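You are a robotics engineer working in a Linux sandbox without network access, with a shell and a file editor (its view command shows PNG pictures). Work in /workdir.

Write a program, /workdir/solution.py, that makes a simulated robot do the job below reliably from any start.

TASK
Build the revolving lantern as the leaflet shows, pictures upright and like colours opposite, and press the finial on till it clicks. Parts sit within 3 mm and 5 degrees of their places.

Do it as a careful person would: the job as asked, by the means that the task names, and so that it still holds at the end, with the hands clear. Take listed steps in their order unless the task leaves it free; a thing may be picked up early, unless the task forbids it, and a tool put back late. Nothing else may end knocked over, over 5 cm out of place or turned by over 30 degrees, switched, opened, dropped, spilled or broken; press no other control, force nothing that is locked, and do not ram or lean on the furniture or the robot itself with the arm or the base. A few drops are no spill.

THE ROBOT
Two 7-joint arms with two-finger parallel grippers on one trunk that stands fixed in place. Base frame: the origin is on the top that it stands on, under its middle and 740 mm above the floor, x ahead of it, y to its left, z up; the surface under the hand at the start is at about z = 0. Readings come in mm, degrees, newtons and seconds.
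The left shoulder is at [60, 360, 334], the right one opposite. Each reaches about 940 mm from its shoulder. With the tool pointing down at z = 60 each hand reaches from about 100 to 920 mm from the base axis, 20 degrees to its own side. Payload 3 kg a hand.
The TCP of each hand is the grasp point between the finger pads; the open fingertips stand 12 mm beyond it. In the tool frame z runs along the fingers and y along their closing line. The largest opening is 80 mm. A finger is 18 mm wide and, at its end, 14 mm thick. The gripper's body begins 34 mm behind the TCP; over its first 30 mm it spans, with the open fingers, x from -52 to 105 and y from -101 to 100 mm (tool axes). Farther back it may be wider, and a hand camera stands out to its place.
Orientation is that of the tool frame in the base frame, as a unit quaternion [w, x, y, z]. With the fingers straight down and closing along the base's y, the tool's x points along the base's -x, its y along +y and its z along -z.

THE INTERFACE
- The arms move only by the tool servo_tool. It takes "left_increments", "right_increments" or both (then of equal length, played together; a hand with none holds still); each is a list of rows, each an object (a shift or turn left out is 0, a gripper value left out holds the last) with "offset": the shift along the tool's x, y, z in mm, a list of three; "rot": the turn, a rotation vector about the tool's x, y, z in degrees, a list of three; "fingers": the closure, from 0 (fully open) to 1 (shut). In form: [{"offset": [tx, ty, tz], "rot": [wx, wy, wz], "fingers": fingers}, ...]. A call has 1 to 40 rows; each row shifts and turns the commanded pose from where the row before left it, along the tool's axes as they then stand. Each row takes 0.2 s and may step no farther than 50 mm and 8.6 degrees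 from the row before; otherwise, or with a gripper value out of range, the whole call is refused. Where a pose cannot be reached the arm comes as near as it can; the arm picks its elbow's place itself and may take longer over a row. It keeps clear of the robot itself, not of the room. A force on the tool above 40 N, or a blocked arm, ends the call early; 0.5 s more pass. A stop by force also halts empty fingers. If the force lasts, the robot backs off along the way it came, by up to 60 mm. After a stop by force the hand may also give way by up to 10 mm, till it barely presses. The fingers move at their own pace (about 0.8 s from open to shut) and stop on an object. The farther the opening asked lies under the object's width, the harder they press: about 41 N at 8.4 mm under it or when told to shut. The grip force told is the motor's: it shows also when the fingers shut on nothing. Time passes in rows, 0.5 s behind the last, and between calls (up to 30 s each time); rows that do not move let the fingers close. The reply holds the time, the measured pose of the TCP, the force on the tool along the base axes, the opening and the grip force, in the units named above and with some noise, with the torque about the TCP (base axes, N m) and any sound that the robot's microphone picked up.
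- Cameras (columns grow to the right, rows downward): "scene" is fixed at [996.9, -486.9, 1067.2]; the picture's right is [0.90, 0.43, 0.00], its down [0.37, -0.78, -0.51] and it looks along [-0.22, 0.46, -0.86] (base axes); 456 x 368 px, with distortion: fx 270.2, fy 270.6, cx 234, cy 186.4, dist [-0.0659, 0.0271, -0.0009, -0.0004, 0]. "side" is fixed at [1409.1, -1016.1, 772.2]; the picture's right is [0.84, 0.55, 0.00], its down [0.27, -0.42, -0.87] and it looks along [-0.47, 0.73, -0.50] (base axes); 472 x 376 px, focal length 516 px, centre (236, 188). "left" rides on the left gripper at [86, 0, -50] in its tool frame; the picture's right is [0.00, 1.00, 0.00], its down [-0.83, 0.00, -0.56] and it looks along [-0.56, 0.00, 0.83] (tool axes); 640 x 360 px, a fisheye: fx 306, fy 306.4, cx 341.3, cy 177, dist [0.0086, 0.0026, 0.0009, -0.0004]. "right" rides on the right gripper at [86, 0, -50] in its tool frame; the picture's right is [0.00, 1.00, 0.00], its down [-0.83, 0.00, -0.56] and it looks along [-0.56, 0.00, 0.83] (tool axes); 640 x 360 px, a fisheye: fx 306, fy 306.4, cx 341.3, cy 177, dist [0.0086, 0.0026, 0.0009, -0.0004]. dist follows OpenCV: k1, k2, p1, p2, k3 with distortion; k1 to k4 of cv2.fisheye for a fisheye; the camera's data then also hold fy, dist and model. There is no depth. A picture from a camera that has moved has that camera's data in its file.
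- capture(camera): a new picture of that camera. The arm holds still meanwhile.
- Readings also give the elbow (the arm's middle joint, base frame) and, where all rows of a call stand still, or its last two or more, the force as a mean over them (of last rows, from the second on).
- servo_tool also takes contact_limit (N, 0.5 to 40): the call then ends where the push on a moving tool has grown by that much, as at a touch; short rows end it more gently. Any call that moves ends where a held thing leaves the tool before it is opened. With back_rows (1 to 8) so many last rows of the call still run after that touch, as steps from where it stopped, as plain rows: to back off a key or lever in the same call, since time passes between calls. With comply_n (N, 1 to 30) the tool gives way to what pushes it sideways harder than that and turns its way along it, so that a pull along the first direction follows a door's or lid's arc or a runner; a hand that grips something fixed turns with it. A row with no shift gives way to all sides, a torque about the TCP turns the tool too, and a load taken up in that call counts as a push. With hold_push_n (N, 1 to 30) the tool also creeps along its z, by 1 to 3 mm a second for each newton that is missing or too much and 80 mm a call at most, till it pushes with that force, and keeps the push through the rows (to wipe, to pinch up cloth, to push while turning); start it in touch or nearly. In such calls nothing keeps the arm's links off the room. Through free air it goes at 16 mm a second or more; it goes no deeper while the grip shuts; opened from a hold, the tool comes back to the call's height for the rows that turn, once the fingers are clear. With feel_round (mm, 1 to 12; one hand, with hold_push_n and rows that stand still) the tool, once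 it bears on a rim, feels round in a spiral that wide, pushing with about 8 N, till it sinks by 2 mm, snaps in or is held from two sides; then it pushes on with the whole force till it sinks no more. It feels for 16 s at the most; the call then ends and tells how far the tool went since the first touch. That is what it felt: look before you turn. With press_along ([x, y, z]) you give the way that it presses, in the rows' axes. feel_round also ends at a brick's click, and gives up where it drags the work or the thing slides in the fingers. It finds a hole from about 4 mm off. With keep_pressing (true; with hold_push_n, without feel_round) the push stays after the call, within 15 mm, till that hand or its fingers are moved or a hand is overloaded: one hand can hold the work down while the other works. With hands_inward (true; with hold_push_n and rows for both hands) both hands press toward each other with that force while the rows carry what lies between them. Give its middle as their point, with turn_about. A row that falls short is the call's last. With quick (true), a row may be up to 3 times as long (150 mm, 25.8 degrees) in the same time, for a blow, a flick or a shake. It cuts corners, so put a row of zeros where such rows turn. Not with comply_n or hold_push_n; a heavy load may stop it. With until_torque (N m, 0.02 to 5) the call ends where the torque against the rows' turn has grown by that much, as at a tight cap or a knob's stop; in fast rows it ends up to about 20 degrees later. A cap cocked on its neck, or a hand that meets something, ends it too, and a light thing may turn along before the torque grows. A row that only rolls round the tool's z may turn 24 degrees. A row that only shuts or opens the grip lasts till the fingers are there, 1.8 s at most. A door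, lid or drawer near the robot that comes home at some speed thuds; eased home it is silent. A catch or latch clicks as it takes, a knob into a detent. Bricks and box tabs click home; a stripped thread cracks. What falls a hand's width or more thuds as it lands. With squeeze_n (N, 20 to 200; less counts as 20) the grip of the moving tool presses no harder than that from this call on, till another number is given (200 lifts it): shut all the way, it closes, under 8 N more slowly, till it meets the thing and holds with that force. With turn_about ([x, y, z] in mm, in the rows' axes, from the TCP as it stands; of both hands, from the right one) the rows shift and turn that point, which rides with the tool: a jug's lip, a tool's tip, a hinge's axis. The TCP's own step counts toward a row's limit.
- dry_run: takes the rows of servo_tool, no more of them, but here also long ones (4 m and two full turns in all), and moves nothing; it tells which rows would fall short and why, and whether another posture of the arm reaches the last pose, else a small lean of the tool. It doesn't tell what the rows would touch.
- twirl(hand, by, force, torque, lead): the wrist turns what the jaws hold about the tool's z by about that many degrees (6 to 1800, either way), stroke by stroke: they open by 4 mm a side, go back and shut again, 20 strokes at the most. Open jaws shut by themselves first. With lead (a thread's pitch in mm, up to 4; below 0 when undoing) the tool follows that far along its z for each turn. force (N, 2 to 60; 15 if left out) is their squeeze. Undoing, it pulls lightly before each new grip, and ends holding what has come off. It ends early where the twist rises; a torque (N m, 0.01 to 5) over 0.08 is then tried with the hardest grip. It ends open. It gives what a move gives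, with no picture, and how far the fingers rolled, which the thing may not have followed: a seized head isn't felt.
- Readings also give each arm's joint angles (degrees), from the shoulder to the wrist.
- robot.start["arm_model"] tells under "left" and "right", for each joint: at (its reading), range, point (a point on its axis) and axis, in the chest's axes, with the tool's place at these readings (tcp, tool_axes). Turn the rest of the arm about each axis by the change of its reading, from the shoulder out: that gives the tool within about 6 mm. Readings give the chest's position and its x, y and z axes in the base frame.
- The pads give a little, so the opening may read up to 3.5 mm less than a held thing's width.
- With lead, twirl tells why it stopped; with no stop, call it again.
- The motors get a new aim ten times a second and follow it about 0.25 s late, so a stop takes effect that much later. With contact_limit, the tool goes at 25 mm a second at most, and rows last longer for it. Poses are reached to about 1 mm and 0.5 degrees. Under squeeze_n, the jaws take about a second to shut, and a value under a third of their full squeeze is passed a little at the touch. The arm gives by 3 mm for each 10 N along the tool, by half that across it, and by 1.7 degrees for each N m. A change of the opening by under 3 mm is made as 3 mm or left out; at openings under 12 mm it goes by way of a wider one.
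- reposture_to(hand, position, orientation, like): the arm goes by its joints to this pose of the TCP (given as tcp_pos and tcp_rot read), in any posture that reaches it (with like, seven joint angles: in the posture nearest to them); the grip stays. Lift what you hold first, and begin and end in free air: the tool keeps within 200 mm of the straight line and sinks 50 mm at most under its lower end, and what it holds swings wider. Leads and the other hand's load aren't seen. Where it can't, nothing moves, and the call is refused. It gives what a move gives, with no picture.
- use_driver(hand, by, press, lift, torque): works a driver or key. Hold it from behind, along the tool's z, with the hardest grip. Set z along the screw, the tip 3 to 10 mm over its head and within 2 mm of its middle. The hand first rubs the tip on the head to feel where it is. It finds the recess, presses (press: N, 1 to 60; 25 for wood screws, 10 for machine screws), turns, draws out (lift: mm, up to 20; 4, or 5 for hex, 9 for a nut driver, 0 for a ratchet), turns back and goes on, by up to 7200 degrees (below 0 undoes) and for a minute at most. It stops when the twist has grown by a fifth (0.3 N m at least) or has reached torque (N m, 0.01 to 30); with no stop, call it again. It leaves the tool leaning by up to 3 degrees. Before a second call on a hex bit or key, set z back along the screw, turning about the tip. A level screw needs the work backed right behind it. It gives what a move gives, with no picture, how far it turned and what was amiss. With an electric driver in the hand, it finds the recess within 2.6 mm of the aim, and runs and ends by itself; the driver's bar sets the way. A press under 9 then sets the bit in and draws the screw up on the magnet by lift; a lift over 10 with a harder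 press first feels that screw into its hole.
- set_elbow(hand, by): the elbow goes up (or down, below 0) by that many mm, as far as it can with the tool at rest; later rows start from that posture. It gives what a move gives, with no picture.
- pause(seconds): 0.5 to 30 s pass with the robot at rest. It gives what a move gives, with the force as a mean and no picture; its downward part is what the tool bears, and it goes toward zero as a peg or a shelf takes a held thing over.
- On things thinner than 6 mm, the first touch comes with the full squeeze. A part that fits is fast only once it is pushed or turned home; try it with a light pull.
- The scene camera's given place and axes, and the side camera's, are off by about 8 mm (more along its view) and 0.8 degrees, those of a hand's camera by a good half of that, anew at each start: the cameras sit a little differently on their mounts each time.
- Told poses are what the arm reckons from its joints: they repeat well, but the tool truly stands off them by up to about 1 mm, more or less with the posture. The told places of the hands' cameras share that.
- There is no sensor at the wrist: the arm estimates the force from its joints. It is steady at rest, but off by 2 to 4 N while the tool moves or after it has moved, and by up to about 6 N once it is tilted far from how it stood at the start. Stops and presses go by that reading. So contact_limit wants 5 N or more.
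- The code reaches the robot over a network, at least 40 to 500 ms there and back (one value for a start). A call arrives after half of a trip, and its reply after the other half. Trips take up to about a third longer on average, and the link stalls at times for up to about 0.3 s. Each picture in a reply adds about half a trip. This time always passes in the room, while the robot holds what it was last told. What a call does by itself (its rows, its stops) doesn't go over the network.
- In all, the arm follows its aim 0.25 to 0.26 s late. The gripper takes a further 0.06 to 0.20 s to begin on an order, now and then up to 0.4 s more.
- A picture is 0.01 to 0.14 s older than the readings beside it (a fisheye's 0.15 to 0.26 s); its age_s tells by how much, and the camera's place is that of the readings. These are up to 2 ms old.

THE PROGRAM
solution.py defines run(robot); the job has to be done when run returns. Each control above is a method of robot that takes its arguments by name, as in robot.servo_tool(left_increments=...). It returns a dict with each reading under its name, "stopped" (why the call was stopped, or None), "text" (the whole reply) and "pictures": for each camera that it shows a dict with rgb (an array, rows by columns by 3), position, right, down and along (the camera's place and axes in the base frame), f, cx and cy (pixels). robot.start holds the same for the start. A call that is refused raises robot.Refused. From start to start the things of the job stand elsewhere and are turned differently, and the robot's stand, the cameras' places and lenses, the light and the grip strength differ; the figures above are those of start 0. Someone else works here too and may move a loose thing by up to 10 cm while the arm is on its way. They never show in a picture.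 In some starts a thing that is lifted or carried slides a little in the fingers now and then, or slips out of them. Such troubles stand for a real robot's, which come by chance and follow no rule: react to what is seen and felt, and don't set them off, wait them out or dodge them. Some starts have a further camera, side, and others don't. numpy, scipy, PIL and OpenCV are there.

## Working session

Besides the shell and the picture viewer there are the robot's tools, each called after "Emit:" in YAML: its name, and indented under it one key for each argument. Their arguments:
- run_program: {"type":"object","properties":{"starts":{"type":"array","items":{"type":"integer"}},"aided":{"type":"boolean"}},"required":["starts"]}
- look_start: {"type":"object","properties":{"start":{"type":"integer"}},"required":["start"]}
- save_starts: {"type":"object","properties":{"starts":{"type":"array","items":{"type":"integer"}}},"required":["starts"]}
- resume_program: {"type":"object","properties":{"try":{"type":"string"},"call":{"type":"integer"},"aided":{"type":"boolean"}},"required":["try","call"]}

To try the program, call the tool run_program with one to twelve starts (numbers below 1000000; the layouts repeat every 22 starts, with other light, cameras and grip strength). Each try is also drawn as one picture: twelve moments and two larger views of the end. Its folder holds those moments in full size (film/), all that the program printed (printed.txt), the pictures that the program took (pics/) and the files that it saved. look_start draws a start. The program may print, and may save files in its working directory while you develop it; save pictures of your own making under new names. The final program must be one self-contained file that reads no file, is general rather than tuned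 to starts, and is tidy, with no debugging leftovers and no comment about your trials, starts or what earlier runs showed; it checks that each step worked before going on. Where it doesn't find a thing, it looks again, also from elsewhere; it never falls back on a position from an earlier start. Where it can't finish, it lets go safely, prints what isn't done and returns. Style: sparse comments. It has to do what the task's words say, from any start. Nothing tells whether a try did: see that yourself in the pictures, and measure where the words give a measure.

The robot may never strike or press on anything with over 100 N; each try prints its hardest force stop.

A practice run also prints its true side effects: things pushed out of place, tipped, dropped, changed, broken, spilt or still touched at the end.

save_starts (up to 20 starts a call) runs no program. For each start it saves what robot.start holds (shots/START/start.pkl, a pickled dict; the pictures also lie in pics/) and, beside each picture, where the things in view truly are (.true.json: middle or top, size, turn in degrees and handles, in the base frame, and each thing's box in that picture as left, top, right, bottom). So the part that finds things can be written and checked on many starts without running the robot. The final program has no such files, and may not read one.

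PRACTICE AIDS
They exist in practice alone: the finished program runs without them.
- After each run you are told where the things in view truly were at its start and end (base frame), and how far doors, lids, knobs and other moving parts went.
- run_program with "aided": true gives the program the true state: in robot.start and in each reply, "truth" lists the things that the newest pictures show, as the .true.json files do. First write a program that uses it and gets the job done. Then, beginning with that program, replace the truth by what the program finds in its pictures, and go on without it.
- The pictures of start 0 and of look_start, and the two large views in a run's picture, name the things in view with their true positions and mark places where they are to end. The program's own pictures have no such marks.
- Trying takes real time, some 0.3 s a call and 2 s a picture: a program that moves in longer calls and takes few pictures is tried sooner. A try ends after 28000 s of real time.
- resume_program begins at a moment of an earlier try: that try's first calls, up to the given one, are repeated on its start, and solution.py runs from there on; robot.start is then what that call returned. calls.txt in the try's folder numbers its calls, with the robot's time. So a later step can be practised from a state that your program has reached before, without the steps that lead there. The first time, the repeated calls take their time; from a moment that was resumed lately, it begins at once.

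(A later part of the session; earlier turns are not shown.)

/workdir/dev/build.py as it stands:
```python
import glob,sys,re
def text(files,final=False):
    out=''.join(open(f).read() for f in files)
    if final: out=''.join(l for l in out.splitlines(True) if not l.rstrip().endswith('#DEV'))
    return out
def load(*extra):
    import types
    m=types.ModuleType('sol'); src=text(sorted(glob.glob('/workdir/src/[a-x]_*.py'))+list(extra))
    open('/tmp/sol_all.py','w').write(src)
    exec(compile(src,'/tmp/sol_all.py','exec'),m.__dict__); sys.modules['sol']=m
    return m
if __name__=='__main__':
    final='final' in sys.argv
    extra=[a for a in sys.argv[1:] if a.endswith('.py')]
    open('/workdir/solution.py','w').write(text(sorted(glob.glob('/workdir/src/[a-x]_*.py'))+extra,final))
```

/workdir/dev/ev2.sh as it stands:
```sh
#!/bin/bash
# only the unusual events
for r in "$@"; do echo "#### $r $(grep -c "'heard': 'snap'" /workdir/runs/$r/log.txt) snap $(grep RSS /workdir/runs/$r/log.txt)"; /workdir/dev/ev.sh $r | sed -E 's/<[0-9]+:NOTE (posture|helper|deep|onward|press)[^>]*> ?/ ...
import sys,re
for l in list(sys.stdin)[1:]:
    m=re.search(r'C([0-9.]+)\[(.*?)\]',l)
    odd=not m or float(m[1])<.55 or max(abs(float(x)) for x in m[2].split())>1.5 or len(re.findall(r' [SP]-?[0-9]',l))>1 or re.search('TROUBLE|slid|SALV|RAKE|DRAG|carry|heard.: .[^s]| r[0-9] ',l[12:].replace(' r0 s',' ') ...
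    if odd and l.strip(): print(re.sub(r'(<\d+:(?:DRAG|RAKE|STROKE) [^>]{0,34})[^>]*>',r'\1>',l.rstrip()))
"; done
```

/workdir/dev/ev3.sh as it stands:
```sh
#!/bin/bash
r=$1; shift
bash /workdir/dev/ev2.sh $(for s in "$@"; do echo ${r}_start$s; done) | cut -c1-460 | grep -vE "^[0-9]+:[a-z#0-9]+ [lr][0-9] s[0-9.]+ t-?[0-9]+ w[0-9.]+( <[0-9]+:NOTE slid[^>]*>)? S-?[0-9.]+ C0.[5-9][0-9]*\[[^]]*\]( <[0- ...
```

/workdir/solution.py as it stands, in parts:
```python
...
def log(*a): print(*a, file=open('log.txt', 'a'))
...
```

```bash
cd /workdir; bash dev/ev3.sh 094 {209..216} | cut -c1-330; python dev/build.py final; sed -n 1,340p solution.py
```

```text
#### 094_start209 1 snap RSS 493 cpu 188
<78:carry> <79:carry> <275:carry> <276:carry> <471:RAKE light 0.20973198084171607 ('left',> <491:STROKE 0.32159501004519636 0.292789514877> w0.41 S-0.6 C0.49[-0.08 -0.42 -0.11]
693:spindle l0 s0.82 t-15 <736:NOTE slid [ 0.2 -2.2 -3.5]> w0.5 S0.1 C0.7[-0.28 0. 0.13]
2134:finial r0 s0.52 t70 w0.3 S1.4 <2305:{'heard': 'snap'}> C0.52[-0.09 -0.08 0. ]
#### 094_start210 1 snap RSS 497 cpu 169
78:light l0 s0.75 t-10 <86:TROUBLE the light is not where it was> <106:RAKE light 0.020669563391831493 ('left'> <125:STROKE 0.24491789407160466 0.076951694911> w0.29 S0.3 C0.46[ 0. -0.06 0.01]
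228:light l0 s0.21 t20 w0.69 <276:TROUBLE the light slipped out of the fingers> C0.77[-0.22 0.57 0.27]
440:drum l0 s0.89 t20 w0.6 S1.2 C0.54[ 6.75 -7.17 2.49] <535:TROUBLE the drum does not sit right>
#### 094_start211 1 snap RSS 249 cpu 168
440:drum l0 s0.76 t30 w1.05 S1.2 S1.1 C0.62[0.09 0.53 0.83] <554:DRAG post stand post#0 right [36. 2. 0.>
#### 094_start212 1 snap RSS 682 cpu 246
<77:carry> <274:TROUBLE the finial is not where it was> <292:carry> <293:carry> <493:RAKE light 0.05030223580553802 ('left',> <513:STROKE 0.12268980439551835 0.082603631888> w0.23 S0.6 C0.76[-0.92 -0.34 1.78]
1834:panel#2 l1 s0.88 t10 <1868:TROUBLE the panel could not be reached>
2539:finial l0 s0.59 t65 w0.27 S1.1 <2713:{'heard': 'snap'}> C0.51[-0.12 0.04 0.07]
#### 094_start213 1 snap RSS 385 cpu 158
#### 094_start214 1 snap RSS 250 cpu 165
180:spindle l0 s0.79 t-15 w0.34 S0.6 C0.78[ 0.43 -1.27 2.11] <317:TROUBLE the spindle does not sit right> <320:SALVAGE spindle 0.87 ('left', 26, 0, array([ 0., 0., 73., -151., -63., -41.> w0.42 S0.7 C0.67[ 0.08 -0.3 -0.03]
594:drum l0 s0.75 t40 w1.09 S1.2 S1.1 C0.64[-0.37 0.98 0.94] <711:DRAG post stand post#0 left [35. 7. 0.]>
#### 094_start215 1 snap RSS 893 cpu 246
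1196:panel#0 l1 s0.87 t-5 <1232:TROUBLE the panel could not be reached>
1293:panel#0 l3 s0.77 t10 <1327:TROUBLE the panel slipped out of the fingers>
1794:frame r0 s0.93 t0 <1805:TROUBLE the frame is not where it was>
#### 094_start216 1 snap RSS 749 cpu 217
"""Builds the revolving lantern with two arms and their hand cameras (mm, degrees, base frame)."""
import itertools
from collections import namedtuple

import cv2
import numpy as np
from scipy.linalg import block_diag
from scipy.spatial.transform import Rotation

HANDS = ('right', 'left')
OTHER = {'right': 'left', 'left': 'right'}
UP = np.array([0., 0., 1.])


class Failed(Exception):
    """A step could not be done."""


class Refusal(Failed):
    """The robot would not make a move."""


class NoWay(Failed):
    """No clear way leads to a pose."""


class Lost(Failed):
    """A thing was searched for in vain."""


class Missing(Failed):
    """A thing is not where it should be."""

    def __init__(self, name, how='is not where it was'):
        super().__init__(f'the {kind_of(name)} {how}')
        self.name = name


# ---------------------------------------------------------------- poses

def pose(x=0., y=0., z=0., yaw=0., pitch=0., roll=0.):
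    T = np.eye(4)
    T[:3, :3] = Rotation.from_euler('ZYX', [yaw, pitch, roll], degrees=True).as_matrix()
    T[:3, 3] = x, y, z
    return T


def twist(d):
    T = np.eye(4)
    T[:3, :3] = Rotation.from_rotvec(d[3:], degrees=True).as_matrix()
    T[:3, 3] = d[:3]
    return T


def moved(T, shift):
    T = np.array(T)
    T[..., :3, 3] += shift
    return T


def apply(T, points):
    return np.asarray(points, float) @ T[:3, :3].T + T[:3, 3]


def inv(T):
    return np.linalg.inv(T)


def unit(v):
    return v / (np.linalg.norm(v, axis=-1, keepdims=True) + 1e-12)


def dot(a, b):
    return (a * b).sum(-1)


def yaw_of(T):
    return np.degrees(np.arctan2(T[1, 0], T[0, 0]))


def lean_of(T):
    return np.degrees(np.arccos(np.clip(T[2, 2], -1, 1)))


def rotvec(R):
    return Rotation.from_matrix(R).as_rotvec(degrees=True)


def tool_pose(point, heading, tilt=0., spin=0.):
    """Fingers leaning by tilt toward heading; with no spin the camera rides on the upper side."""
    return pose(*point, heading, 180 - tilt) @ pose(yaw=180 + spin)


# ---------------------------------------------------------------- arm model

LINKS = ((0, 0, 0), (0, 0, -90), (0, 316, 90), (82.5, 0, 90), (-82.5, 384, -90), (0, 0, 90), (88, 0, 90))
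TOOL_LENGTH = 207.


class Arm:
    def __init__(self, hand, chest):
        self.hand = hand
        s = self.side = 1 if hand == 'right' else -1
        self.shoulder = np.array(chest, float) + [60, -360 * s, 0]
        self.signs = np.array([s, 1, s, -1, s, -1, s])
        self.zero = np.array([0, 0, 0, 0, 0, 180, 0])
        self.low = np.radians([-156, -92, -156, -166, -156, 10, -45 * s - 154])
        self.high = np.radians([156, 92, 156, -35, 156, 200, -45 * s + 154])
        # Balls (x, y, z, radius) that cover the links, by the frame that they ride on.
        self.link_balls = {
            2: [(0, 0, -190, 75), (0, 0, -100, 75), (40, 0, -20, 85)],
            3: [(0, 0, 45, 75), (0, 0, -45, 75), (-70, 50, 0, 78)],
            4: [(0, 0, -275, 64), (0, 0, -228, 64), (0, 60 * s, -185, 44), (0, 80 * s, -150, 37),
                (0, 85 * s, -120, 36), (0, 85 * s, -90, 37), (0, 85 * s, -55, 44), (0, 82 * s, 0, 57),
                (0, 38 * s, 0, 57), (0, -6 * s, 0, 57)],
            7: [(0, 0, -228, 54), (0, 0, -190, 54)]}
        body = [(x, y, -46, 15) for x in (-11, 11) for y in np.linspace(-90, 90, 13)]
        body += [(0, y, -70, 27) for y in np.linspace(-79, 79, 9)]
        body += [(0, y, -90, 28) for y in np.linspace(-77, 77, 7)]
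        body += [(x, y, -62, 18) for x in (-16, 16) for y in (-30, -10, 10, 30)]
        body += [(-42, y, z, 14) for y in (-8, 8) for z in (-53, -71)]
        body += [(x, y, z, 15) for x in (85, 100) for y in (-7, 7) for z in (-58, -73)]
        body += [(40, 0, -88, 20), (62, 0, -80, 20), (0, 0, -128, 50), (0, 0, -155, 50),
                 (0, -68 * s, -134, 33), (0, 65 * s, -120, 18), (0, 90 * s, -120, 18)]
        self.body_balls = np.array(body, float)

    def from_readings(self, angles):
        return np.radians(self.zero + self.signs * np.array(angles, float))

    def to_readings(self, q):
        return ((np.degrees(q) - self.zero) * self.signs).tolist()

    def frames(self, q):
        q = np.atleast_2d(q)
        T, out = moved(np.eye(4), self.shoulder), []
        for (a, d, alpha), angle in zip(LINKS, q.T):
            turn = np.tile(np.eye(4), (len(q), 1, 1))
            turn[:, 0, 0] = turn[:, 1, 1] = np.cos(angle)
            turn[:, 1, 0] = np.sin(angle)
            turn[:, 0, 1] = -turn[:, 1, 0]
            turn[:, 2, 3] = d
            T = T @ pose(a, roll=alpha) @ turn
            out.append(T)
        return np.stack(out + [T @ pose(z=TOOL_LENGTH, yaw=180)], 1)

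    def allows(self, q):
        return ((q > self.low) & (q < self.high)).all(-1)

    def may_reach(self, T):
        flange = T[:, :3, 3] - TOOL_LENGTH * T[:, :3, 2] - self.shoulder
        along = dot(flange, T[:, :3, 2])
        return np.hypot(np.sqrt(np.abs(dot(flange, flange) - along**2)) - 88, along) < 718

    def solve(self, T, swivel):
        """Joints for tool poses T with the elbow swung sideways by swivel; nan where out of reach."""
        upper, fore = np.hypot(316, 82.5), np.hypot(384, 82.5)
        axis = T[:, :3, 2]
        flange = T[:, :3, 3] - TOOL_LENGTH * axis - self.shoulder
        forearm = unit(flange) - .5 * UP
        swivel = np.radians(swivel)[:, None]
        for _ in range(12):
            wrist = flange - 88 * unit(forearm - dot(forearm, axis)[:, None] * axis)
            d = np.linalg.norm(wrist, axis=1, keepdims=True)
            u = wrist / d
            across = unit(np.cross(UP, u))
            v = np.cos(swivel) * np.cross(u, across) + np.sin(swivel) * across
            rise = np.arccos(np.clip((upper**2 + d**2 - fore**2) / (2 * upper * d), -1, 1)) + np.arctan2(82.5, 316)
            fall = np.arccos(np.clip((fore**2 + d**2 - upper**2) / (2 * fore * d), -1, 1)) + np.arctan2(82.5, 384)
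            forearm = np.cos(fall) * u - np.sin(fall) * v
        z3, x3 = np.cos(rise) * u + np.sin(rise) * v, np.sin(rise) * u - np.cos(rise) * v
        back = np.where(dot(z3[:, :2], u[:, :2]) < 0, -1, 1)
        q = np.zeros((len(T), 7))
        q[:, 0] = np.arctan2(back * z3[:, 1], back * z3[:, 0])
        q[:, 1] = back * np.arccos(z3[:, 2])
        local = np.einsum('nji,nj->ni', self.frames(q)[:, 2, :3, :3], x3)
        q[:, 2] = np.arctan2(local[:, 1], local[:, 0])
        q[:, 3] = -(rise + fall)[:, 0]
        R = self.frames(q)[:, 3, :3, :3].transpose(0, 2, 1) @ T[:, :3, :3]
        q[:, 4] = np.arctan2(-R[:, 2, 2], R[:, 0, 2])
        q[:, 5] = np.arccos(np.clip(-R[:, 1, 2], -1, 1))
        middle = (self.low[6] + self.high[6]) / 2
        q[:, 6] = (np.arctan2(R[:, 1, 1], -R[:, 1, 0]) - middle + np.pi) % (2 * np.pi) - np.pi + middle
        miss = np.linalg.norm(self.frames(q)[:, 7, :3, 3] - T[:, :3, 3], axis=1)
        q[(miss > .5) | ~self.allows(q)] = np.nan
        return q

    def follow(self, q, T, steps):
        """Joints after a straight servo move from q to the tool poses T; nan where it falls short."""
        lost = np.isnan(q[:, 0])
        q = np.where(lost[:, None], (self.low + self.high) / 2, q)
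        for left in list(range(steps, 0, -1)) + [1]:
            F = self.frames(q)
            axes, tcp = F[:, :7, :3, 2], F[:, 7, :3, 3]
            J = np.concatenate([np.cross(axes, tcp[:, None] - F[:, :7, :3, 3]) / 300, axes], 2)
            turn = np.radians(rotvec(T[:, :3, :3] @ F[:, 7, :3, :3].transpose(0, 2, 1)))
            error = np.hstack([(T[:, :3, 3] - tcp) / 300, turn])[..., None] / left
            q = q + (J @ np.linalg.solve(J.transpose(0, 2, 1) @ J + 1e-5 * np.eye(6), error))[..., 0]
            lost |= ~self.allows(q)
        q[lost | (np.abs(error).max((1, 2)) > .02)] = np.nan
        return q

    def hand_balls(self, gap):
        rows = [(x, 7, z, 6.5) for x in (-3, 3) for z in (5.5, -3)] + [(0, 11, -14, 10), (0, 15, -26, 11)]
        fingers = [(x, s * (gap / 2 + y), z, r) for x, y, z, r in rows for s in (-1, 1)]
        return np.vstack([fingers, self.body_balls])

    def balls(self, q, tool_balls=None):
        F = self.frames(q)
        parts = list(self.link_balls.items()) + ([] if tool_balls is None else [(7, tool_balls)])
        return np.concatenate([placed_balls(F[:, i], np.array(b, float)) for i, b in parts], 1)


def placed_balls(T, balls):
    centres = balls[:, :3] @ T[:, :3, :3].transpose(0, 2, 1) + T[:, None, :3, 3]
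    return np.concatenate([centres, np.broadcast_to(balls[:, 3:], centres.shape[:2] + (1,))], 2)


Solid = namedtuple('Solid', 'form pose half paint')


def clearances(solids, balls, cap=60.):
    """Gap between each ball (x, y, z, radius) and the nearest solid."""
    flat = np.ascontiguousarray(balls.reshape(-1, 4).T, np.float32)
    best = np.full(flat.shape[1], cap, np.float32)
    low, high = (flat[:3] - flat[3]).min(1, initial=1e6) - cap, (flat[:3] + flat[3]).max(1, initial=-1e6) + cap
    for s in solids:
        R, origin = s.pose[:3, :3].astype(np.float32), s.pose[:3, 3:].astype(np.float32)
        extent = np.abs(R) @ s.half
        if (origin[:, 0] + extent < low).any() or (origin[:, 0] - extent > high).any():
            continue
        d = np.abs(R.T @ (flat[:3] - origin)) - s.half[:, None].astype(np.float32)
        near = np.flatnonzero(np.maximum(np.maximum(d[0], d[1]), d[2]) - flat[3] < best)
        r = 0 if s.form == 'box' else s.half[0]
        x, y, z = d[0, near] + r, d[1, near] + r, d[2, near]
        side = np.hypot(np.maximum(x, 0), np.maximum(y, 0)) + np.minimum(np.maximum(x, y), 0) - r
        full = np.hypot(np.maximum(side, 0), np.maximum(z, 0)) + np.minimum(np.maximum(side, z), 0)
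        if s.form == 'ball':
            full = np.sqrt(x * x + y * y + (z + r)**2) - r
        best[near] = np.minimum(best[near], full - flat[3, near])
    return best.reshape(balls.shape[:-1])


def cast(solids, eye, rays):
    """Distance along each ray to each solid; inf where it misses."""
    out = np.full((len(solids), len(rays)), np.inf)
    for row, s in zip(out, solids):
        o, d = (eye - s.pose[:3, 3]) @ s.pose[:3, :3], rays @ s.pose[:3, :3] + 1e-12
        enter, leave = ((-np.sign(d) * s.half - o) / d).max(1), ((np.sign(d) * s.half - o) / d).min(1)
        if s.form != 'box':
            n = 2 if s.form == 'rod' else 3
            a, b = dot(d[:, :n], d[:, :n]), d[:, :n] @ o[:n]
            root = b * b - a * (o[:n] @ o[:n] - s.half[0]**2)
            half = np.sign(root) * np.sqrt(np.abs(root))
            enter, leave = np.maximum(enter, (-b - half) / a), np.minimum(leave, (-b + half) / a)
        hit = (enter < leave) & (enter > 0)
        row[hit] = enter[hit]
    return out


# ---------------------------------------------------------------- parts

def box(hx, hy, z0, z1, x=0., y=0., paint=None):
    return Solid('box', pose(x, y, (z0 + z1) / 2), np.array([hx, hy, (z1 - z0) / 2]), paint)


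def rod(r, z0, z1, paint=None):
    return box(r, r, z0, z1, paint=paint)._replace(form='rod')


def ball(r, z, paint=None):
    return box(r, r, z - r, z + r, paint=paint)._replace(form='ball')


def slope(x0, z0, x1, z1, half_width, paint=None):
    T = pose((x0 + x1) / 2, 0, (z0 + z1) / 2, pitch=np.degrees(np.arctan2(x1 - x0, z1 - z0)))
    return Solid('box', T, np.array([2, half_width, np.hypot(x1 - x0, z1 - z0) / 2]), paint)


CORNERS = ((53, 53), (-53, 53), (-53, -53), (53, -53))
POST_SLOTS = (-40, 0, 40, 80)
PANEL_SLOTS = (-55.5, -18.5, 18.5, 55.5)

# A part has its origin in the middle of its lowest face; the outlines of painted solids are looked for.
SHAPES = {
    'base': [box(70, 70, 0, 18, paint='lacquer'), rod(24.5, 18, 21.8, 'lacquer'), rod(24.5, 21.8, 22, 'gold')]
    + [box(4.5, 4.5, 18, 18.05, x, y, 'dark') for x, y in CORNERS],
    'light': [rod(20, 0, 16.5), rod(20, 16.5, 18, 'ivory'), rod(3.3, 18, 18.05, 'dark')],
    'spindle': [rod(3, 0, 81, 'wood'), rod(7, 12, 27, 'wood')],
    'drum': [rod(34, 0, 54), rod(33, 54, 54.1, 'fan'), rod(7, 54, 72, 'red')],
    'post': [box(4, 4, 5, 127, paint='wood'), box(3, 3, 1, 131, paint='vague'), box(2, 2, 0, 132, paint='wood'),
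             box(7.8, 7.8, 11, 121, paint='wood')],
    'panel': [box(48, 2, 0, 109, paint='print'), box(48, 2, 108.9, 109.05, paint='red')],
    'frame': [box(70, 16.85, 0, 12, 0, s, 'lacquer') for s in (-53.15, 53.15)]
    + [box(16.85, 70, 0, 12, s, 0, 'lacquer') for s in (-53.15, 53.15)]
    + [box(4.8, 4.8, 12, 12.05, x, y, 'dark') for x, y in CORNERS],
    'roof': [box(35, 35, 0, 10), box(63, 63, 10, 12.8, paint='green'), box(50, 50, 12, 19, paint='vague'),
             box(31, 31, 19, 29, paint='vague'), box(15, 15, 29, 37, paint='vague'),
             box(13, 13, 35.5, 53, paint='maroon'), rod(2.9, 53, 59, 'gold'), rod(2.9, 59, 61, 'vague')],
    'finial': [ball(9.9, 9.95, 'wood'), ball(6.6, 21.3, 'wood'), ball(3, 26, 'wood'), rod(9.3, 0, 3.4, 'wood'),
               rod(10.2, 2.4, 10, 'wood')],
    'post stand': [box(100, 30, 0, 18, paint='wood')],
    'panel stand': [box(45, 75, 0, 26, paint='wood')],
    'unknown': [box(260, 1200, 0, 270, 700)],
    'leaflet': [slope(95, 1, -55, 264, 210, 'paper'), box(96, 210, 0, 4, paint='paper')]
    + [box(80 - .357 * z, 3, z, z + 52, -14 - .214 * z, y) for z in range(0, 209, 52) for y in (-126, 126)],
}
# Flat marks that are looked for as well.
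MARKS = {'panel': [mark for y in (-2, 2) for s in (-1, 1) for mark in (
             box(0, 0, 5.2, 103.8, 40.7 * s, y, 'line'), box(40.7, 0, *[54.5 + 49.3 * s] * 2, 0, y, 'line'))],
         'roof': [mark for a in (-13, 13) for b in (-6.1, 0, 6.1) for mark in (
             box(.05, 1.2, 39.1, 49.1, a, b, 'slit'), box(1.2, .05, 39.1, 49.1, b, a, 'slit'))],
         'finial': [rod(3.2, -.05, 0, 'black')]}
LOOKS = {kind: shape + MARKS.get(kind, []) for kind, shape in SHAPES.items()}
# A wooden part that has fallen may lie on wood.
STRAY = {kind: [s._replace(paint='timber') if s.paint == 'wood' else s for s in shape] for kind, shape in LOOKS.items()}


def kind_of(name):
    return name.split('#')[0]


def middle_of(kind):
    return UP * SHAPES[kind][0].pose[2, 3]


def footing(kind, T):
    """The level frame in the middle of a part that is pitched over."""
    return pose(*apply(T, middle_of(kind)), np.degrees(np.arctan2(-T[0, 1], T[1, 1])))


def upended(kind, T):
    return T @ pose(*2 * middle_of(kind), roll=180)


def placed(T, solids):
    return [s._replace(pose=T @ s.pose) for s in solids]


def solids_of(name, T):
    return placed(T, SHAPES[kind_of(name)])
```

```bash
cd /workdir; python dev/build.py final; grep -c "DEV\|[^.]log(" solution.py; md5sum solution.py; cp solution.py dev/final_095.py
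```

```text
0
4a9b73c04f1cff7951fe8325da34d1d0  solution.py
```

Emit:
run_program:
  starts: [217,218,219,220,221,222]

```text
start 217: the program ran to its end; ended at 1299 s after 761 calls; force stops 0; side effects: none; picture: runs/095_start217/film.png
truly, at the start (base frame, mm): lantern base middle [794.0, 110.0, 11.0], turned 94.0 degrees; lantern light middle [918.0, 142.0, 9.0], turned 132.0 degrees; spindle middle [726.0, 223.0, 47.0], turned 90.0 degrees; paper drum middle [855.0, 261.0, 36.0], turned -66.0 degrees; grooved post middle [726.0, 263.0, 73.0], turned 90.0 degrees; grooved post middle [727.0, 303.0, 73.0], turned 90.0 degrees; grooved post middle [727.0, 343.0, 73.0], turned 90.0 degrees; grooved post middle [727.0, 383.0, 73.0], turned 90.0 degrees; yellow lantern panel middle [839.0, 492.0, 63.0], turned 85.0 degrees; pink lantern panel middle [805.0, 496.0, 63.0], turned 85.0 degrees; yellow lantern panel middle [767.0, 499.0, 63.0], turned 85.0 degrees; pink lantern panel middle [730.0, 503.0, 63.0], turned 85.0 degrees; top frame middle [849.0, -279.0, 14.0], turned 7.0 degrees; lantern roof middle [558.0, 139.0, 31.0], turned 76.0 degrees; finial middle [872.0, -45.0, 9.0], turned -98.0 degrees; lantern leaflet middle [594.0, -250.0, 133.0], turned 86.0 degrees
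truly, at the end (base frame, mm): lantern base middle [794.0, 112.0, 11.0], turned 96.0 degrees; lantern light middle [794.0, 112.0, 27.0], turned 58.0 degrees; paper drum middle [794.0, 112.0, 87.0], turned -125.0 degrees; grooved post middle [747.0, 54.0, 73.0], turned 6.0 degrees; grooved post middle [842.0, 170.0, 73.0], turned 6.0 degrees; grooved post middle [736.0, 160.0, 73.0], turned 96.0 degrees; grooved post middle [852.0, 64.0, 73.0], turned -174.0 degrees; yellow lantern panel middle [800.0, 59.0, 73.0], turned 6.0 degrees; pink lantern panel middle [742.0, 107.0, 73.0], turned 96.0 degrees; yellow lantern panel middle [789.0, 164.0, 73.0], turned -174.0 degrees; pink lantern panel middle [847.0, 116.0, 73.0], turned 96.0 degrees; top frame middle [794.0, 111.0, 134.0], turned 6.0 degrees; lantern roof middle [794.0, 112.0, 163.0], turned 96.0 degrees; finial middle [794.0, 112.0, 201.0], turned 111.0 degrees; xylophone leaflet middle [559.0, 480.0, 133.0], turned -90.0 degrees; lantern leaflet middle [594.0, -250.0, 133.0], turned 86.0 degrees
The lantern is built.

start 218: the program ran to its end; ended at 1419 s after 847 calls; force stops 0; side effects: none; picture: runs/095_start218/film.png
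truly, at the start (base frame, mm): lantern base middle [737.0, 15.0, 11.0], turned 89.0 degrees; lantern light middle [878.0, -51.0, 9.0], turned -69.0 degrees; spindle middle [708.0, 139.0, 47.0], turned 66.0 degrees; paper drum middle [887.0, 97.0, 36.0], turned 122.0 degrees; grooved post middle [725.0, 176.0, 73.0], turned 66.0 degrees; grooved post middle [741.0, 213.0, 73.0], turned 66.0 degrees; grooved post middle [757.0, 249.0, 73.0], turned 66.0 degrees; grooved post middle [773.0, 286.0, 73.0], turned 66.0 degrees; yellow lantern panel middle [817.0, 433.0, 63.0], turned 101.0 degrees; pink lantern panel middle [784.0, 427.0, 63.0], turned 101.0 degrees; yellow lantern panel middle [747.0, 420.0, 63.0], turned 101.0 degrees; pink lantern panel middle [709.0, 413.0, 63.0], turned 101.0 degrees; top frame middle [841.0, -395.0, 14.0], turned 1.0 degrees; lantern roof middle [753.0, -187.0, 31.0], turned -85.0 degrees; finial middle [888.0, 223.0, 9.0], turned -118.0 degrees; beater middle [405.0, -194.0, 63.0], turned -90.0 degrees
truly, at the end (base frame, mm): lantern base middle [737.0, 15.0, 11.0], turned 89.0 degrees; lantern light middle [737.0, 16.0, 27.0], turned -54.0 degrees; spindle middle [737.0, 16.0, 65.0], turned 135.0 degrees; paper drum middle [737.0, 16.0, 87.0], turned 14.0 degrees; grooved post middle [789.0, -39.0, 73.0], turned -91.0 degrees; grooved post middle [683.0, -37.0, 73.0], turned 90.0 degrees; grooved post middle [791.0, 68.0, 73.0], turned 89.0 degrees; grooved post middle [685.0, 69.0, 73.0], turned 89.0 degrees; yellow lantern panel middle [737.0, -37.0, 73.0], turned 179.0 degrees; pink lantern panel middle [790.0, 15.0, 73.0], turned 89.0 degrees; yellow lantern panel middle [739.0, 68.0, 73.0], turned -1.0 degrees;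 pink lantern panel middle [685.0, 16.0, 73.0], turned 89.0 degrees; top frame middle [738.0, 15.0, 134.0], turned 89.0 degrees; lantern roof middle [738.0, 16.0, 163.0], turned -91.0 degrees; finial middle [738.0, 16.0, 201.0], turned -17.0 degrees; xylophone leaflet middle [559.0, 380.0, 133.0], turned -90.0 degrees
The lantern is built.

start 219: the program ran to its end; ended at 1725 s after 932 calls; force stops 0; side effects: none; picture: runs/095_start219/film.png
truly, at the start (base frame, mm): lantern base middle [727.0, 5.0, 11.0], turned 6.0 degrees; lantern light middle [849.0, 8.0, 9.0], turned 155.0 degrees; spindle middle [719.0, 130.0, 47.0], turned 84.0 degrees; paper drum middle [909.0, 425.0, 36.0], turned -100.0 degrees; grooved post middle [723.0, 169.0, 73.0], turned 84.0 degrees; grooved post middle [727.0, 209.0, 73.0], turned 84.0 degrees; grooved post middle [731.0, 249.0, 73.0], turned 84.0 degrees; grooved post middle [735.0, 289.0, 73.0], turned 84.0 degrees; yellow lantern panel middle [830.0, 391.0, 63.0], turned 86.0 degrees; pink lantern panel middle [797.0, 394.0, 63.0], turned 86.0 degrees; yellow lantern panel middle [759.0, 397.0, 63.0], turned 86.0 degrees; pink lantern panel middle [721.0, 400.0, 63.0], turned 86.0 degrees; top frame middle [811.0, -438.0, 15.0], turned 62.0 degrees; lantern roof middle [831.0, -187.0, 31.0], turned 125.0 degrees; finial middle [894.0, -57.0, 9.0], turned -55.0 degrees; lantern leaflet middle [558.0, -318.0, 133.0], turned 91.0 degrees
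truly, at the end (base frame, mm): lantern base middle [727.0, 3.0, 11.0], turned 7.0 degrees; lantern light middle [727.0, 3.0, 27.0], turned -168.0 degrees; spindle middle [727.0, 3.0, 65.0], turned 126.0 degrees; paper drum middle [727.0, 4.0, 87.0], turned -126.0 degrees; grooved post middle [774.0, 62.0, 73.0], turned -173.0 degrees; grooved post middle [681.0, -56.0, 73.0], turned 6.0 degrees; grooved post middle [786.0, -44.0, 73.0], turned -174.0 degrees; grooved post middle [669.0, 49.0, 73.0], turned 6.0 degrees; yellow lantern panel middle [721.0, 55.0, 73.0], turned 7.0 degrees; pink lantern panel middle [675.0, -4.0, 73.0], turned -83.0 degrees; yellow lantern panel middle [734.0, -50.0, 73.0], turned -173.0 degrees; pink lantern panel middle [781.0, 8.0, 73.0], turned 97.0 degrees; top frame middle [727.0, 2.0, 134.0], turned 97.0 degrees; lantern roof middle [727.0, 1.0, 163.0], turned 97.0 degrees; finial middle [727.0, 1.0, 201.0], turned -69.0 degrees; xylophone leaflet middle [559.0, 380.0, 133.0], turned -90.0 degrees
The lantern is built.

start 220: the program ran to its end; ended at 1113 s after 760 calls; force stops 0; side effects: none; picture: runs/095_start220/film.png
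truly, at the start (base frame, mm): lantern base middle [571.0, 37.0, 11.0], turned 76.0 degrees; lantern light middle [854.0, 60.0, 9.0], turned 71.0 degrees; spindle middle [762.0, 134.0, 47.0], turned 79.0 degrees; paper drum middle [709.0, -18.0, 36.0], turned -92.0 degrees; grooved post middle [769.0, 173.0, 73.0], turned 79.0 degrees; grooved post middle [777.0, 212.0, 73.0], turned 79.0 degrees; grooved post middle [784.0, 251.0, 73.0], turned 79.0 degrees; grooved post middle [792.0, 291.0, 73.0], turned 79.0 degrees; yellow lantern panel middle [813.0, 439.0, 63.0], turned 100.0 degrees; pink lantern panel middle [780.0, 433.0, 63.0], turned 100.0 degrees; yellow lantern panel middle [742.0, 427.0, 63.0], turned 100.0 degrees; pink lantern panel middle [705.0, 420.0, 63.0], turned 100.0 degrees; top frame middle [827.0, -371.0, 16.0], turned -76.0 degrees; lantern roof middle [762.0, -203.0, 31.0], turned 88.0 degrees; finial middle [905.0, -173.0, 9.0], turned 166.0 degrees; lantern leaflet middle [546.0, -315.0, 133.0], turned 90.0 degrees
truly, at the end (base frame, mm): lantern base middle [617.0, 34.0, 11.0], turned 85.0 degrees; lantern light middle [617.0, 34.0, 27.0], turned 127.0 degrees; spindle middle [618.0, 33.0, 65.0], turned 38.0 degrees; paper drum middle [618.0, 34.0, 87.0], turned -115.0 degrees; grooved post middle [560.0, -13.0, 73.0], turned -6.0 degrees; grooved post middle [665.0, -23.0, 73.0], turned 85.0 degrees; grooved post middle [675.0, 83.0, 73.0], turned -5.0 degrees; grooved post middle [569.0, 92.0, 73.0], turned -96.0 degrees; yellow lantern panel middle [670.0, 30.0, 73.0], turned 85.0 degrees; pink lantern panel middle [623.0, 87.0, 73.0], turned -5.0 degrees; yellow lantern panel middle [565.0, 39.0, 73.0], turned 85.0 degrees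; pink lantern panel middle [613.0, -18.0, 73.0], turned 175.0 degrees; top frame middle [618.0, 34.0, 134.0], turned -5.0 degrees; lantern roof middle [618.0, 34.0, 163.0], turned 85.0 degrees; finial middle [618.0, 34.0, 201.0], turned -170.0 degrees; xylophone leaflet middle [559.0, 380.0, 133.0], turned -90.0 degrees
The lantern is built.

start 221: the program ran to its end; ended at 1065 s after 652 calls; force stops 0; side effects: none; picture: runs/095_start221/film.png
truly, at the start (base frame, mm): lantern base middle [765.0, -9.0, 11.0], turned 83.0 degrees; lantern light middle [638.0, 82.0, 9.0], turned 44.0 degrees; spindle middle [732.0, 145.0, 47.0], turned 89.0 degrees; paper drum middle [841.0, 147.0, 36.0], turned -82.0 degrees; grooved post middle [733.0, 185.0, 73.0], turned 89.0 degrees; grooved post middle [734.0, 225.0, 73.0], turned 89.0 degrees; grooved post middle [735.0, 265.0, 73.0], turned 89.0 degrees; grooved post middle [736.0, 305.0, 73.0], turned 89.0 degrees; yellow lantern panel middle [852.0, 419.0, 63.0], turned 105.0 degrees; pink lantern panel middle [820.0, 410.0, 63.0], turned 105.0 degrees; yellow lantern panel middle [783.0, 400.0, 63.0], turned 105.0 degrees; pink lantern panel middle [746.0, 391.0, 63.0], turned 105.0 degrees; top frame middle [812.0, -425.0, 14.0], turned -26.0 degrees; lantern roof middle [737.0, -217.0, 31.0], turned 97.0 degrees; finial middle [629.0, -47.0, 9.0], turned -27.0 degrees; beater middle [405.0, -194.0, 63.0], turned -90.0 degrees
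truly, at the end (base frame, mm): lantern base middle [725.0, 4.0, 11.0], turned 76.0 degrees; lantern light middle [725.0, 4.0, 27.0], turned 37.0 degrees; spindle middle [724.0, 4.0, 65.0], turned 12.0 degrees; paper drum middle [725.0, 4.0, 87.0], turned -119.0 degrees; grooved post middle [764.0, -60.0, 73.0], turned -14.0 degrees; grooved post middle [686.0, 69.0, 73.0], turned -15.0 degrees; grooved post middle [790.0, 43.0, 73.0], turned -104.0 degrees; grooved post middle [661.0, -34.0, 73.0], turned 76.0 degrees; yellow lantern panel middle [777.0, -8.0, 73.0], turned 76.0 degrees; pink lantern panel middle [739.0, 56.0, 73.0], turned 166.0 degrees; yellow lantern panel middle [673.0, 18.0, 73.0], turned 76.0 degrees; pink lantern panel middle [713.0, -48.0, 73.0], turned -14.0 degrees; top frame middle [725.0, 4.0, 134.0], turned -14.0 degrees; lantern roof middle [726.0, 4.0, 163.0], turned 76.0 degrees; finial middle [726.0, 4.0, 201.0], turned -119.0 degrees; lantern leaflet middle [539.0, -380.0, 133.0], turned 89.0 degrees
The lantern is built.

start 222: the program ran to its end; ended at 1318 s after 689 calls; force stops 0; side effects: none; picture: runs/095_start222/film.png
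truly, at the start (base frame, mm): lantern base middle [687.0, -78.0, 11.0], turned 96.0 degrees; lantern light middle [847.0, -47.0, 9.0], turned -130.0 degrees; spindle middle [728.0, 48.0, 47.0], turned 98.0 degrees; paper drum middle [868.0, 45.0, 36.0], turned -163.0 degrees; grooved post middle [723.0, 88.0, 73.0], turned 98.0 degrees; grooved post middle [717.0, 127.0, 73.0], turned 98.0 degrees; grooved post middle [712.0, 167.0, 73.0], turned 98.0 degrees; grooved post middle [707.0, 207.0, 73.0], turned 98.0 degrees; yellow lantern panel middle [859.0, 366.0, 63.0], turned 120.0 degrees; pink lantern panel middle [830.0, 349.0, 63.0], turned 120.0 degrees; yellow lantern panel middle [797.0, 330.0, 63.0], turned 120.0 degrees; pink lantern panel middle [765.0, 311.0, 63.0], turned 120.0 degrees; top frame middle [815.0, -462.0, 14.0], turned 92.0 degrees; lantern roof middle [794.0, -278.0, 31.0], turned 14.0 degrees; finial middle [812.0, -167.0, 9.0], turned 159.0 degrees; beater middle [405.0, -294.0, 63.0], turned -90.0 degrees
truly, at the end (base frame, mm): lantern base middle [688.0, -81.0, 11.0], turned 96.0 degrees; lantern light middle [687.0, -80.0, 27.0], turned -169.0 degrees; spindle middle [687.0, -81.0, 65.0], turned 53.0 degrees; paper drum middle [687.0, -80.0, 87.0], turned 141.0 degrees; grooved post middle [746.0, -128.0, 73.0], turned 96.0 degrees; grooved post middle [629.0, -34.0, 73.0], turned -174.0 degrees; grooved post middle [735.0, -22.0, 73.0], turned 96.0 degrees; grooved post middle [641.0, -139.0, 73.0], turned 96.0 degrees; yellow lantern panel middle [693.0, -134.0, 73.0], turned -173.0 degrees; pink lantern panel middle [740.0, -76.0, 73.0], turned 96.0 degrees; yellow lantern panel middle [681.0, -28.0, 73.0], turned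 -174.0 degrees; pink lantern panel middle [635.0, -87.0, 73.0], turned 96.0 degrees; top frame middle [687.0, -81.0, 134.0], turned 96.0 degrees; lantern roof middle [688.0, -82.0, 163.0], turned 6.0 degrees; finial middle [688.0, -82.0, 201.0], turned -174.0 degrees; lantern leaflet middle [545.0, -458.0, 133.0], turned 91.0 degrees
The lantern is built.
```

```bash
cd /workdir && md5sum solution.py dev/final_095.py && wc -l solution.py && ls runs | tail -8
```

```text
4a9b73c04f1cff7951fe8325da34d1d0  solution.py
4a9b73c04f1cff7951fe8325da34d1d0  dev/final_095.py
2388 solution.py
094_start215
094_start216
095_start217
095_start218
095_start219
095_start220
095_start221
095_start222
```

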